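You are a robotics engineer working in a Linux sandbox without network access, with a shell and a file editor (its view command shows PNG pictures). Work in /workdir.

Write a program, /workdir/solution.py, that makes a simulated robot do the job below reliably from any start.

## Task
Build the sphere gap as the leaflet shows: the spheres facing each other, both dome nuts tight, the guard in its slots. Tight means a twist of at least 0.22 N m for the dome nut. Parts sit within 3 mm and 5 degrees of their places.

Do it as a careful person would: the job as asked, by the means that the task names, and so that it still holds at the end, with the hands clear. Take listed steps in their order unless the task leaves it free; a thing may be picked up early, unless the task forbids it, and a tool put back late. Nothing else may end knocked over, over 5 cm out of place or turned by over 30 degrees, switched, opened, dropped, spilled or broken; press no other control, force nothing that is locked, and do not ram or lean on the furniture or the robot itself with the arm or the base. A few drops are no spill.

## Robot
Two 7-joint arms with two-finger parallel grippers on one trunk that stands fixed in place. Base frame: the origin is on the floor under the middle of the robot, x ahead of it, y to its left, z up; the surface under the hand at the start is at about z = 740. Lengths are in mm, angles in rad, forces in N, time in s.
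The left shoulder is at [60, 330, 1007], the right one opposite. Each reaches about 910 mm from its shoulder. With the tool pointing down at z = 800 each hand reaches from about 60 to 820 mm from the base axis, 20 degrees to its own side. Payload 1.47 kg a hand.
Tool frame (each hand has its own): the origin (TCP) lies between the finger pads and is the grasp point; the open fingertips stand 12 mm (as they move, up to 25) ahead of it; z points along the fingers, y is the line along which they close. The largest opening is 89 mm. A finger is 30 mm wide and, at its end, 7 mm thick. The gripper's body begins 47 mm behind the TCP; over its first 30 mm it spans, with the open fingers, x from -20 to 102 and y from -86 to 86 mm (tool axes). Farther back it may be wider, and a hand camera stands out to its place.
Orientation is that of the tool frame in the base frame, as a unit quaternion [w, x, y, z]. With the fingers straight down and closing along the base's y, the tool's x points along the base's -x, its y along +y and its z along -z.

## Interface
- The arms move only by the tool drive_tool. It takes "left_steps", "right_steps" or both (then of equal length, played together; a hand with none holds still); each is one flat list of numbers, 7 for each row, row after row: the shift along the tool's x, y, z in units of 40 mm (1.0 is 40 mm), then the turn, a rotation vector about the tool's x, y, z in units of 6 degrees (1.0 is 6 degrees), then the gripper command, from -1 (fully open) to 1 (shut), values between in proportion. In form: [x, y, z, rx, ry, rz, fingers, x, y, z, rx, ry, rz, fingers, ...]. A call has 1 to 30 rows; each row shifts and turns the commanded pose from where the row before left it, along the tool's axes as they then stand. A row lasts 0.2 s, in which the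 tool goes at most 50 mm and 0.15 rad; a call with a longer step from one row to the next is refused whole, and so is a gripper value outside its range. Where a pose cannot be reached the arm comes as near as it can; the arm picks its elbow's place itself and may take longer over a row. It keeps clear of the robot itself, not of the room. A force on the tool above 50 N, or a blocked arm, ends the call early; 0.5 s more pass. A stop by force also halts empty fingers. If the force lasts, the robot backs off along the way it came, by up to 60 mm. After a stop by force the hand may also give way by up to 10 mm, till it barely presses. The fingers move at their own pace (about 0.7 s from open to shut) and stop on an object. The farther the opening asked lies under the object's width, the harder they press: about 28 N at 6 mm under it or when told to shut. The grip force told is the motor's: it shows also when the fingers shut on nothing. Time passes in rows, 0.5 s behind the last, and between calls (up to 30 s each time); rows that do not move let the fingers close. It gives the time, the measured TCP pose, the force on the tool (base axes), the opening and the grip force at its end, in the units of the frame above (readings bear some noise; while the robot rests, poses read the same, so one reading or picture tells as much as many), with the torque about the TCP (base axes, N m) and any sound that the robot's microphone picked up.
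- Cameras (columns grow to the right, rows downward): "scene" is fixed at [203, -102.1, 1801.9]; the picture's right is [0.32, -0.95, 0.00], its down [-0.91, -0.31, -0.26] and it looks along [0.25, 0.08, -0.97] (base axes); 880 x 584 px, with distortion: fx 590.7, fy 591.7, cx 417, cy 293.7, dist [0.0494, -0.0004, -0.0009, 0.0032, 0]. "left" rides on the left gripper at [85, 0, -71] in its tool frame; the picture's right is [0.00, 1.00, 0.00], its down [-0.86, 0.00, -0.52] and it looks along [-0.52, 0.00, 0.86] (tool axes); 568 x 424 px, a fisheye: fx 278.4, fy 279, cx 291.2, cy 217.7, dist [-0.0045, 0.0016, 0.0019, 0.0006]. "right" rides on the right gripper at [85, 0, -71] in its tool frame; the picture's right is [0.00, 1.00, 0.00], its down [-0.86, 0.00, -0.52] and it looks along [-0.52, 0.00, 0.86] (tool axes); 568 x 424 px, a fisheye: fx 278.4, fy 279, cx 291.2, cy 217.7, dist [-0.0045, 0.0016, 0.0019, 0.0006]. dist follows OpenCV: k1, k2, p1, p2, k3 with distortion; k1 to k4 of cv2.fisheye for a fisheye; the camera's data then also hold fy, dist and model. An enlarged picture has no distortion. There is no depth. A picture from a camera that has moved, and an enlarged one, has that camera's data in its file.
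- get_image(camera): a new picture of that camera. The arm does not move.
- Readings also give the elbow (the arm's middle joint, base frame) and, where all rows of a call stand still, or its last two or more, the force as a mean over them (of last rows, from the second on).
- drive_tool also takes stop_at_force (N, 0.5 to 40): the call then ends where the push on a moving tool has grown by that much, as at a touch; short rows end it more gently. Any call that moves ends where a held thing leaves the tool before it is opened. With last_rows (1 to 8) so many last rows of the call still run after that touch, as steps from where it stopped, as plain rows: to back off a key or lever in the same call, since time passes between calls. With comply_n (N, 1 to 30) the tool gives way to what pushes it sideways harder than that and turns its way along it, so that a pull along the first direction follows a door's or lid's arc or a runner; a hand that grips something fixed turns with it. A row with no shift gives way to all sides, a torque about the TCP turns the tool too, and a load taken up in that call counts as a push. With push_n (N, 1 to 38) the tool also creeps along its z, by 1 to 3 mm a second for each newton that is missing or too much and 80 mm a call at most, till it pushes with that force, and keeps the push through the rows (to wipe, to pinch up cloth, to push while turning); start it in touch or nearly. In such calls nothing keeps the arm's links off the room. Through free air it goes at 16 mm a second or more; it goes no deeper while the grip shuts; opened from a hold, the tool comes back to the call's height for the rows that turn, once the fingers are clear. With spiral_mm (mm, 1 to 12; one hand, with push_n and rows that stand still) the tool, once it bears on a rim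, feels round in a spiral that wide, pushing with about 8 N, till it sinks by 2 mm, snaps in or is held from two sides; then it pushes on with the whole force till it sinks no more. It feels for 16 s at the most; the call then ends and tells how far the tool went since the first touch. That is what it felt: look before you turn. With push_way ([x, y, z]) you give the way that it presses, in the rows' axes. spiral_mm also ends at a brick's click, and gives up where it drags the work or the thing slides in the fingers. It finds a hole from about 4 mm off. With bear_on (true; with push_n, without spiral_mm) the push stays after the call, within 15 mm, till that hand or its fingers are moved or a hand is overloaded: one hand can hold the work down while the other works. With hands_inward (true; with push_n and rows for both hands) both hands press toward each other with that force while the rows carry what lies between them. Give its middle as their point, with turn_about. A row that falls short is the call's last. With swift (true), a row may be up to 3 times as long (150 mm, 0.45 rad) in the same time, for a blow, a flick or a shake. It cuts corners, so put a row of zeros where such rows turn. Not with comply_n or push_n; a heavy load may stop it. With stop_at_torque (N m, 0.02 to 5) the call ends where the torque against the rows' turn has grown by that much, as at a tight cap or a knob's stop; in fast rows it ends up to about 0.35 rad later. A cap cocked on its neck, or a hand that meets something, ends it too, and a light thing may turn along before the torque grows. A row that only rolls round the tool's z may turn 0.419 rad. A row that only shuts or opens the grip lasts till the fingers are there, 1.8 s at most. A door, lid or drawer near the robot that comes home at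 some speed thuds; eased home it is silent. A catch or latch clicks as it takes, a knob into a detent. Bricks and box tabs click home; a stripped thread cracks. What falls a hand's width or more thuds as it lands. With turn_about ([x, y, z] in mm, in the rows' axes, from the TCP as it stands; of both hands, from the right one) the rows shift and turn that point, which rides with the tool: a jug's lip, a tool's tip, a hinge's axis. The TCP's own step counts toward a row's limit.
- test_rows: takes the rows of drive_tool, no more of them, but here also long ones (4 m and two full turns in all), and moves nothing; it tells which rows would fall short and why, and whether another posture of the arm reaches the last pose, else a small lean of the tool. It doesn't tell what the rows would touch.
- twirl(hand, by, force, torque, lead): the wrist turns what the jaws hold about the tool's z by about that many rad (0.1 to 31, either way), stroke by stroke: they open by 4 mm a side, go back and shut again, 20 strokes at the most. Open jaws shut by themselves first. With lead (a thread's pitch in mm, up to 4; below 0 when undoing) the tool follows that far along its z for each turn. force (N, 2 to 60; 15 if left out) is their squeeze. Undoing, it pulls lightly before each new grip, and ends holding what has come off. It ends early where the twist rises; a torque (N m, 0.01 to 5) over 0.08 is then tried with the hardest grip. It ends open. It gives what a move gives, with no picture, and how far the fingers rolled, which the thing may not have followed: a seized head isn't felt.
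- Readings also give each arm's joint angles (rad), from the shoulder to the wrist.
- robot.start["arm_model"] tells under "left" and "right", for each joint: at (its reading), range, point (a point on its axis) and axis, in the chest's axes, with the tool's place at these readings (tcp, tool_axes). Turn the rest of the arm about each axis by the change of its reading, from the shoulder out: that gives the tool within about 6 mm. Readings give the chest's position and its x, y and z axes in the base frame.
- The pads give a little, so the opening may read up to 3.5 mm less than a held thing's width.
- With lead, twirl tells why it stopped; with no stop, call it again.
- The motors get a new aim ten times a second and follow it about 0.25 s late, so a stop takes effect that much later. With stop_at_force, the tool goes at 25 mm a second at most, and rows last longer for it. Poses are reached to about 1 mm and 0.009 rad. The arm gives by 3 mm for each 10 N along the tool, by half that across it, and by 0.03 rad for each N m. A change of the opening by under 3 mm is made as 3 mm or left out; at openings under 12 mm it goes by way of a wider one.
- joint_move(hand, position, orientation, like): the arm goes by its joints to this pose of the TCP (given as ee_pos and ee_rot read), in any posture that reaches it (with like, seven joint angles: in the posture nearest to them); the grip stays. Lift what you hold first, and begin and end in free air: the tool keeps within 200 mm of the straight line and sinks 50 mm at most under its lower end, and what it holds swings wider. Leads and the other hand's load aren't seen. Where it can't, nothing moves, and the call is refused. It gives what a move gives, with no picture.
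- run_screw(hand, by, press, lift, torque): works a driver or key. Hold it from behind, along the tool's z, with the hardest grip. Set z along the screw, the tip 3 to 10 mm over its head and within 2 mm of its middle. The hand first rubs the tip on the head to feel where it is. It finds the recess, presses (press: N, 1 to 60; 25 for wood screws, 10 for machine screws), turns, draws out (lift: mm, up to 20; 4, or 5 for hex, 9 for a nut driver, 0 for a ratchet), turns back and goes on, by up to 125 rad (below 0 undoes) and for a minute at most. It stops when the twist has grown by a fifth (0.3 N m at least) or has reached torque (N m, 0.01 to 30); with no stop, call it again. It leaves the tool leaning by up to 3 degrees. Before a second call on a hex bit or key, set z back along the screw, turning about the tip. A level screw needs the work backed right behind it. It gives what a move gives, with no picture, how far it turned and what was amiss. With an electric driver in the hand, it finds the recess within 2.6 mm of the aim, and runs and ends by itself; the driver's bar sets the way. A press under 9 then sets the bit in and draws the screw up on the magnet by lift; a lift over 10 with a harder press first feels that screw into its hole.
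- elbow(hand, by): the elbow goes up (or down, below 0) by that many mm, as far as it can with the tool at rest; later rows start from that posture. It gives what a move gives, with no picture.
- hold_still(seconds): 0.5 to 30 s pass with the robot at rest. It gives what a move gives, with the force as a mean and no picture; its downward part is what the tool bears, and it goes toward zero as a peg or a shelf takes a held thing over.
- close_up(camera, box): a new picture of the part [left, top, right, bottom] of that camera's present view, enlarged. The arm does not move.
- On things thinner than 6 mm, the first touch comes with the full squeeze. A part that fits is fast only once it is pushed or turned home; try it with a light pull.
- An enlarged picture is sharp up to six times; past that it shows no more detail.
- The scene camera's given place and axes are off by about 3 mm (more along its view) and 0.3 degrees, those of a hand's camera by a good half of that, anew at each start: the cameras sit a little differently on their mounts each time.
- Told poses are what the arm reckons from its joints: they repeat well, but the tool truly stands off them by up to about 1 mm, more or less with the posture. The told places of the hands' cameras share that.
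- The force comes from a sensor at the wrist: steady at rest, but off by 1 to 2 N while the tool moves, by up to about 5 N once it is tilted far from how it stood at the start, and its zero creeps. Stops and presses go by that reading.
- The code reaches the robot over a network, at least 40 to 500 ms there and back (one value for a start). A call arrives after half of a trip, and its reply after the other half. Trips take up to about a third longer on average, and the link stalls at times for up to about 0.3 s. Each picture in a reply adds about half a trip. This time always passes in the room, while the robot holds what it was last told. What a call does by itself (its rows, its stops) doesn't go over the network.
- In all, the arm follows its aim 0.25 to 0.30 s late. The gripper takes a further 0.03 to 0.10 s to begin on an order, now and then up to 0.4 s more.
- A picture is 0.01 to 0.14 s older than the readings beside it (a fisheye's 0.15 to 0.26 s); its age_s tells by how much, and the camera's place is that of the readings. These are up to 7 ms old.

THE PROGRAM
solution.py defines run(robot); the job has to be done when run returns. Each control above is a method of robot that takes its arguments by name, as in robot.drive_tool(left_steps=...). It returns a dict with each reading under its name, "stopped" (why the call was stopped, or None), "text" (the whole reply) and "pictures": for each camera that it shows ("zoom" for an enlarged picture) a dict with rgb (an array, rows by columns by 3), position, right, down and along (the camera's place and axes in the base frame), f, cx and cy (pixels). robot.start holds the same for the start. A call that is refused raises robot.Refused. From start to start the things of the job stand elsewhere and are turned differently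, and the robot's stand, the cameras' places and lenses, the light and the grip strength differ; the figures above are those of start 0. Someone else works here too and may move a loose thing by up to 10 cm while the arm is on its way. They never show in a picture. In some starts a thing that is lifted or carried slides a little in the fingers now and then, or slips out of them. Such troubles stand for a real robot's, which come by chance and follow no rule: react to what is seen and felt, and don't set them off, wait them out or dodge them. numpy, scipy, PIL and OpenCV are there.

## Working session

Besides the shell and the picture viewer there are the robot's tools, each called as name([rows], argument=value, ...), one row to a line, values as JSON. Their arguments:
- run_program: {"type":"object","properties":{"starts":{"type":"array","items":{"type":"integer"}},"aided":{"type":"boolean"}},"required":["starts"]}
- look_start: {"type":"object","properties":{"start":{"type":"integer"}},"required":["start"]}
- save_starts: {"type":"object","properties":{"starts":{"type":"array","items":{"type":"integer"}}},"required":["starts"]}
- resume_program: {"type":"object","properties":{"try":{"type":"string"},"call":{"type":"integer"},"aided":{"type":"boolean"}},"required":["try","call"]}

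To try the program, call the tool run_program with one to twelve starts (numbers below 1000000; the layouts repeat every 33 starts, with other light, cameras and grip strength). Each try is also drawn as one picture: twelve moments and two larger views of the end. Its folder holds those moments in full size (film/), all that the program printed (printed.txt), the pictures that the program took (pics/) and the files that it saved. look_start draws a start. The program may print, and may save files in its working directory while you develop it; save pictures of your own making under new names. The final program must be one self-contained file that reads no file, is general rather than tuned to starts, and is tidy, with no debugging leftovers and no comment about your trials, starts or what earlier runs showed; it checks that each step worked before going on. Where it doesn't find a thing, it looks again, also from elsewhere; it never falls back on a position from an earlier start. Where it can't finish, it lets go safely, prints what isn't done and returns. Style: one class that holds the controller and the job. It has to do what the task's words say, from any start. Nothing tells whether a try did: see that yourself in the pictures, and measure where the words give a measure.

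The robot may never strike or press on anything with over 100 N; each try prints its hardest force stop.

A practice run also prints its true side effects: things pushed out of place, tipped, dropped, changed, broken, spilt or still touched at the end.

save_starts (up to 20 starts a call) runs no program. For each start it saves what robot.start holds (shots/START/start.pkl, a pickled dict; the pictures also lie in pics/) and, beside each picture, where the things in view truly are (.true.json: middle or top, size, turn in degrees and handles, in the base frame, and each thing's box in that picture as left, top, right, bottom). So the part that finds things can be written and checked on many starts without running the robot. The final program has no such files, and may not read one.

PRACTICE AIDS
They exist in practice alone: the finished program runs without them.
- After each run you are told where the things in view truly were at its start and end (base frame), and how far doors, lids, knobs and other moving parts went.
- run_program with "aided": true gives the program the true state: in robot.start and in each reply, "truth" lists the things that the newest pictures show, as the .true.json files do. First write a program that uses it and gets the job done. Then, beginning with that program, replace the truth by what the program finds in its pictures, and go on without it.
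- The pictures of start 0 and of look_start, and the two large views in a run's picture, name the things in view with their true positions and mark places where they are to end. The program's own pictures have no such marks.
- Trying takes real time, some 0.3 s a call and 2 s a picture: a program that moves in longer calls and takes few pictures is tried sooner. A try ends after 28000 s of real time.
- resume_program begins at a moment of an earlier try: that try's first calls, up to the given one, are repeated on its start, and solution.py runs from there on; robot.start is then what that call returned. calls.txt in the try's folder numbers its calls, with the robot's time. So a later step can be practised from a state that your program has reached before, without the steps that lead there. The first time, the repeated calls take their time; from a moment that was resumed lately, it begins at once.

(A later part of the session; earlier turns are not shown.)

run_program(starts=[0], aided=true)

```text
start 0: the program ran to its end; ended at 5 s after 11 calls; force stops 0; side effects: none; picture: runs/004_start0/film.png
truly, at the start (base frame, mm): electrode post middle [708.0, 260.0, 759.0], turned -62.0 degrees; sphere electrode middle [395.0, 152.0, 757.0], turned -100.0 degrees; electrode post middle [419.0, 15.0, 802.0], turned -16.0 degrees; sphere electrode middle [571.0, 95.0, 764.0], turned -8.0 degrees; spark guard middle [527.0, -224.0, 824.0], turned -129.0 degrees; dome nut middle [466.0, -130.0, 752.0], turned -88.0 degrees; dome nut middle [367.0, -114.0, 752.0], turned 49.0 degrees; electrode holder middle [529.0, 216.0, 760.0], turned -78.0 degrees; varistor middle [440.0, -400.0, 751.0], turned -90.0 degrees; arrester housing middle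 [560.0, -420.0, 791.0], turned -90.0 degrees; varistor middle [440.0, -470.0, 751.0], turned -90.0 degrees; leaflet middle [767.0, -56.0, 873.0], turned -89.0 degrees; varistor middle [440.0, -540.0, 751.0], turned -90.0 degrees; varistor middle [560.0, -520.0, 751.0], turned -90.0 degrees
truly, at the end (base frame, mm): electrode post middle [708.0, 260.0, 759.0], turned -62.0 degrees; sphere electrode middle [395.0, 152.0, 757.0], turned -100.0 degrees; electrode post middle [419.0, 15.0, 802.0], turned -16.0 degrees; sphere electrode middle [571.0, 95.0, 764.0], turned -8.0 degrees; spark guard middle [527.0, -224.0, 824.0], turned -129.0 degrees; dome nut middle [466.0, -130.0, 752.0], turned -88.0 degrees; dome nut middle [367.0, -114.0, 752.0], turned 49.0 degrees; electrode holder middle [529.0, 216.0, 760.0], turned -78.0 degrees; varistor middle [440.0, -400.0, 751.0], turned -90.0 degrees; arrester housing middle [560.0, -420.0, 791.0], turned -90.0 degrees; varistor middle [440.0, -470.0, 751.0], turned -90.0 degrees; leaflet middle [767.0, -56.0, 873.0], turned -89.0 degrees; varistor middle [440.0, -540.0, 751.0], turned -90.0 degrees; varistor middle [560.0, -520.0, 751.0], turned -90.0 degrees
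2.67 times; it has an f, cx and cy of its own
{'position': array([ 203. , -102.1, 1801.9]), 'right': array([ 0.3208, -0.9472,  0.    ]), 'down': array([-0.9143, -0.3096, -0.2611]), 'along': array([ 0.2473,  0.0837, -0.9653]), 'f': 1578.2, 'cx': 182.2, 'cy': 721.6, 'age_s': 0.036} (580, 880, 3)
2.90 times; it has an f, cx and cy of its own
{'position': array([ 356.4,  136.5, 1099.9]), 'right': array([ 3.e-04,  1.e+00, -2.e-04]), 'down': array([ 8.565e-01, -2.000e-04,  5.162e-01]), 'along': array([ 5.162e-01, -4.000e-04, -8.565e-01]), 'f': 807.9, 'cx': 658.9, 'cy': 612.4, 'age_s': 0.164} (568, 568, 3)
t: 5.3
left_ee_pos: [442.5, 136.2, 1028.7]
left_ee_rot: [0.0, 0.0, 1.0, 0.0]
left_force: [0.0, 0.1, 0.1]
left_mean force: [-0.03, 0.07, 0.06]
left_wrist_torque: [-0.01, 0.0, 0.0]
left_gripper_width: 89.0
left_finger_force: 0.1
left_joint angles: [0.745, -0.175, -0.255, 2.044, -0.045, 1.265, -2.634]
left_elbow: [67.9, 339.9, 1304.0]
right_ee_pos: [405.0, -224.9, 1045.9]
right_ee_rot: [0.002, 0.0, 1.0, 0.0]
right_force: [0.1, -0.1, 0.1]
right_mean force: [0.01, 0.01, 0.0]
right_wrist_torque: [0.02, 0.01, 0.0]
right_gripper_width: 89.0
right_finger_force: 0.0
right_joint angles: [1.353, -0.646, -0.794, 2.187, -0.449, 1.452, -2.414]
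right_elbow: [65.1, -482.0, 1263.1]
left joints allow a turn about the tool's z of: [0.349, -5.76]
chest position: [0.0, 0.1, 1007.0]
chest axes: [[1.0, 0.0, 0.0], [0.0, 1.0, 0.0], [0.0, 0.0, 1.0]]
dict_keys([])
['Refused', 'start']
```

```bash
cd /workdir; ls -R runs/004_start0; cat runs/004_start0/calls.txt; python3 -c "
from PIL import Image
import glob
fs=sorted(glob.glob('runs/004_start0/pics/*zoom.png'))
print([(f,Image.open(f).size) for f in fs])"
```

```text
runs/004_start0:
calls.txt
film
film.png
pics
printed.txt
solution.py

runs/004_start0/film:
00_0s.png
01_0s.png
02_0s.png
03_5s.png
04_5s.png
05_5s.png
06_5s.png
07_5s.png
08_5s.png
09_5s.png
10_5s.png
11_5s.png

runs/004_start0/pics:
000_left.json
000_left.png
000_right.json
000_right.png
000_scene.json
000_scene.png
001_zoom.json
001_zoom.png
002_zoom.json
002_zoom.png
003_zoom.json
003_zoom.png
004_zoom.json
004_zoom.png
005_zoom.json
005_zoom.png
006_zoom.json
006_zoom.png
007_zoom.json
007_zoom.png
008_zoom.json
008_zoom.png
009_zoom.json
009_zoom.png
010_zoom.json
010_zoom.png
1 0.2 s close_up
2 0.6 s close_up
3 1.1 s close_up
4 1.5 s close_up
5 1.9 s close_up
6 2.4 s close_up
7 2.8 s close_up
8 3.3 s close_up
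9 3.7 s close_up
10 4.2 s close_up
11 5.3 s drive_tool
[('runs/004_start0/pics/001_zoom.png', (880, 580)), ('runs/004_start0/pics/002_zoom.png', (880, 580)), ('runs/004_start0/pics/003_zoom.png', (880, 580)), ('runs/004_start0/pics/004_zoom.png', (880, 580)), ('runs/004_start0/pics/005_zoom.png', (880, 580)), ('runs/004_start0/pics/006_zoom.png', (880, 580)), ('runs/004_start0/pics/007_zoom.png', (568, 568)), ('runs/004_start0/pics/008_zoom.png', (568, 568)), ('runs/004_start0/pics/009_zoom.png', (568, 568)), ('runs/004_start0/pics/010_zoom.png', (568, 568))]
```

View /workdir/runs/004_start0/pics/002_zoom.png

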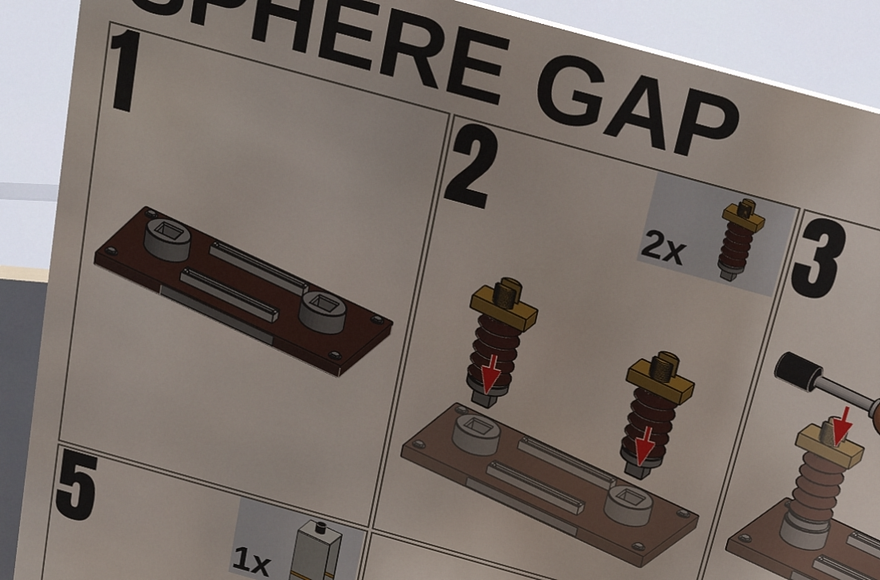

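View /workdir/runs/004_start0/pics/003_zoom.png

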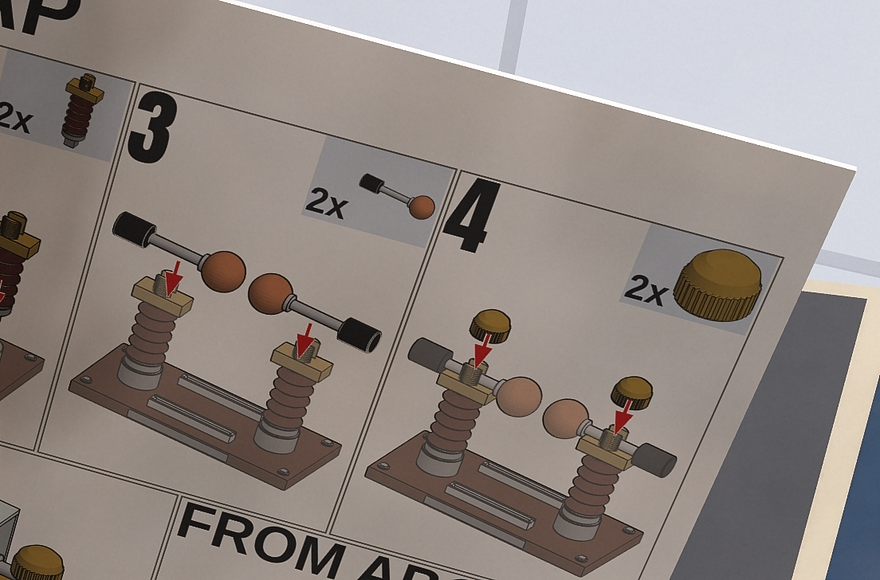

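View /workdir/runs/004_start0/pics/004_zoom.png

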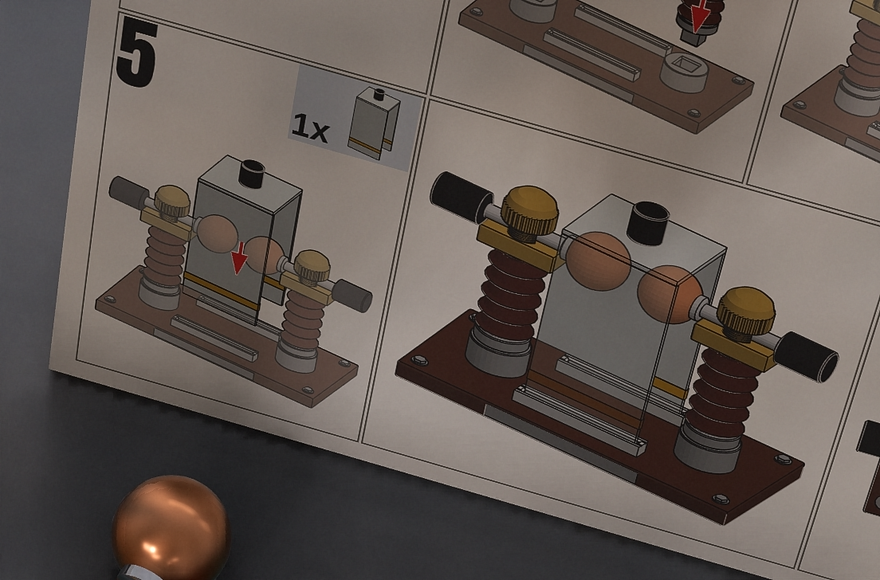

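View /workdir/runs/004_start0/pics/005_zoom.png

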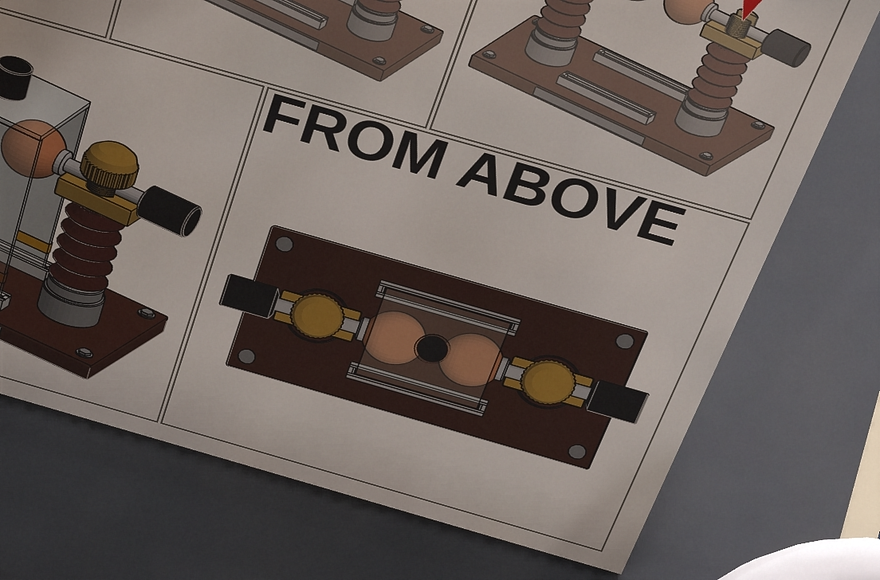

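View /workdir/runs/004_start0/pics/006_zoom.png

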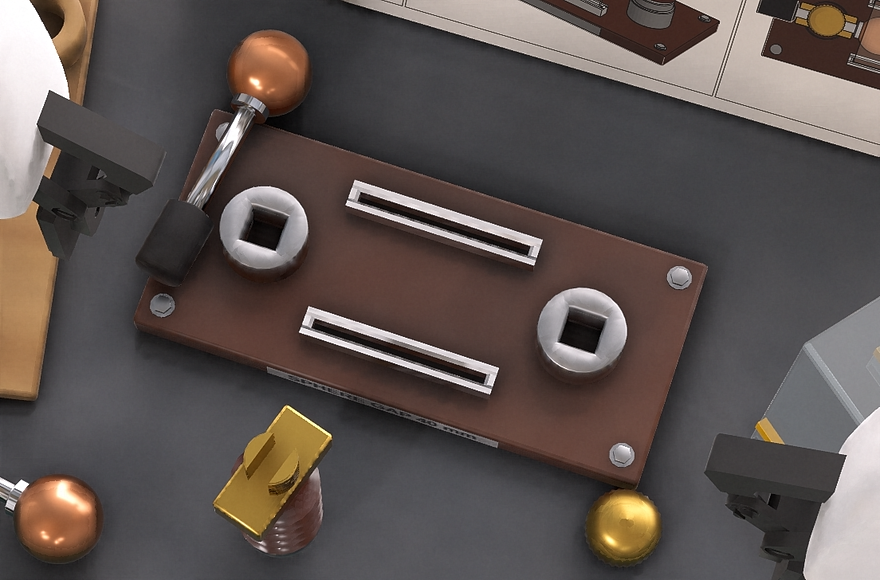

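```bash
cd /workdir; python3 -c "
from PIL import Image
W=Image.new('RGB',(1136,1136))
for i in range(4): W.paste(Image.open(f'runs/004_start0/pics/{7+i:03d}_zoom.png'),(568*(i%2),568*(i//2)))
W.save('pics/a.png')"
```

```text
(no output)
```

View /workdir/pics/a.png

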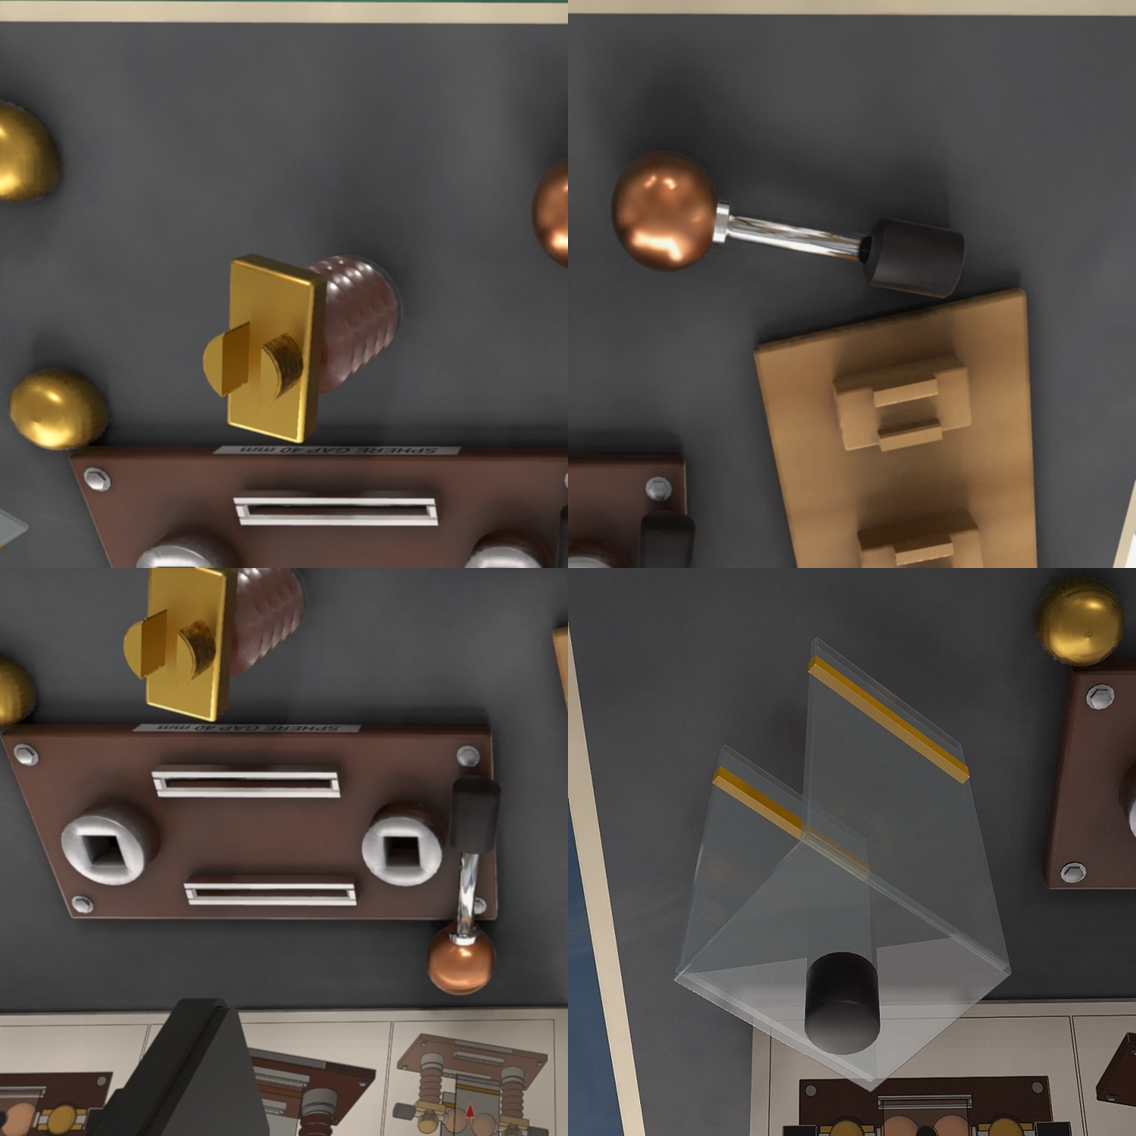

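```bash
cd /workdir; python3 -c "
from PIL import Image, ImageDraw
for k in range(0,36,6):
    W=Image.new('RGB',(568*3,424*2))
    for i in range(6):
        s=k+i
        if s>34: continue
        im=Image.open(f'shots/{s}/pics/000_left.png'); ImageDraw.Draw(im).text((5,5),str(s),fill=(255,255,0),font_size=24)
        W.paste(im,(568*(i%3),424*(i//3)))
    W.save(f'pics/L{k}.png')"
```

```text
(no output)
```

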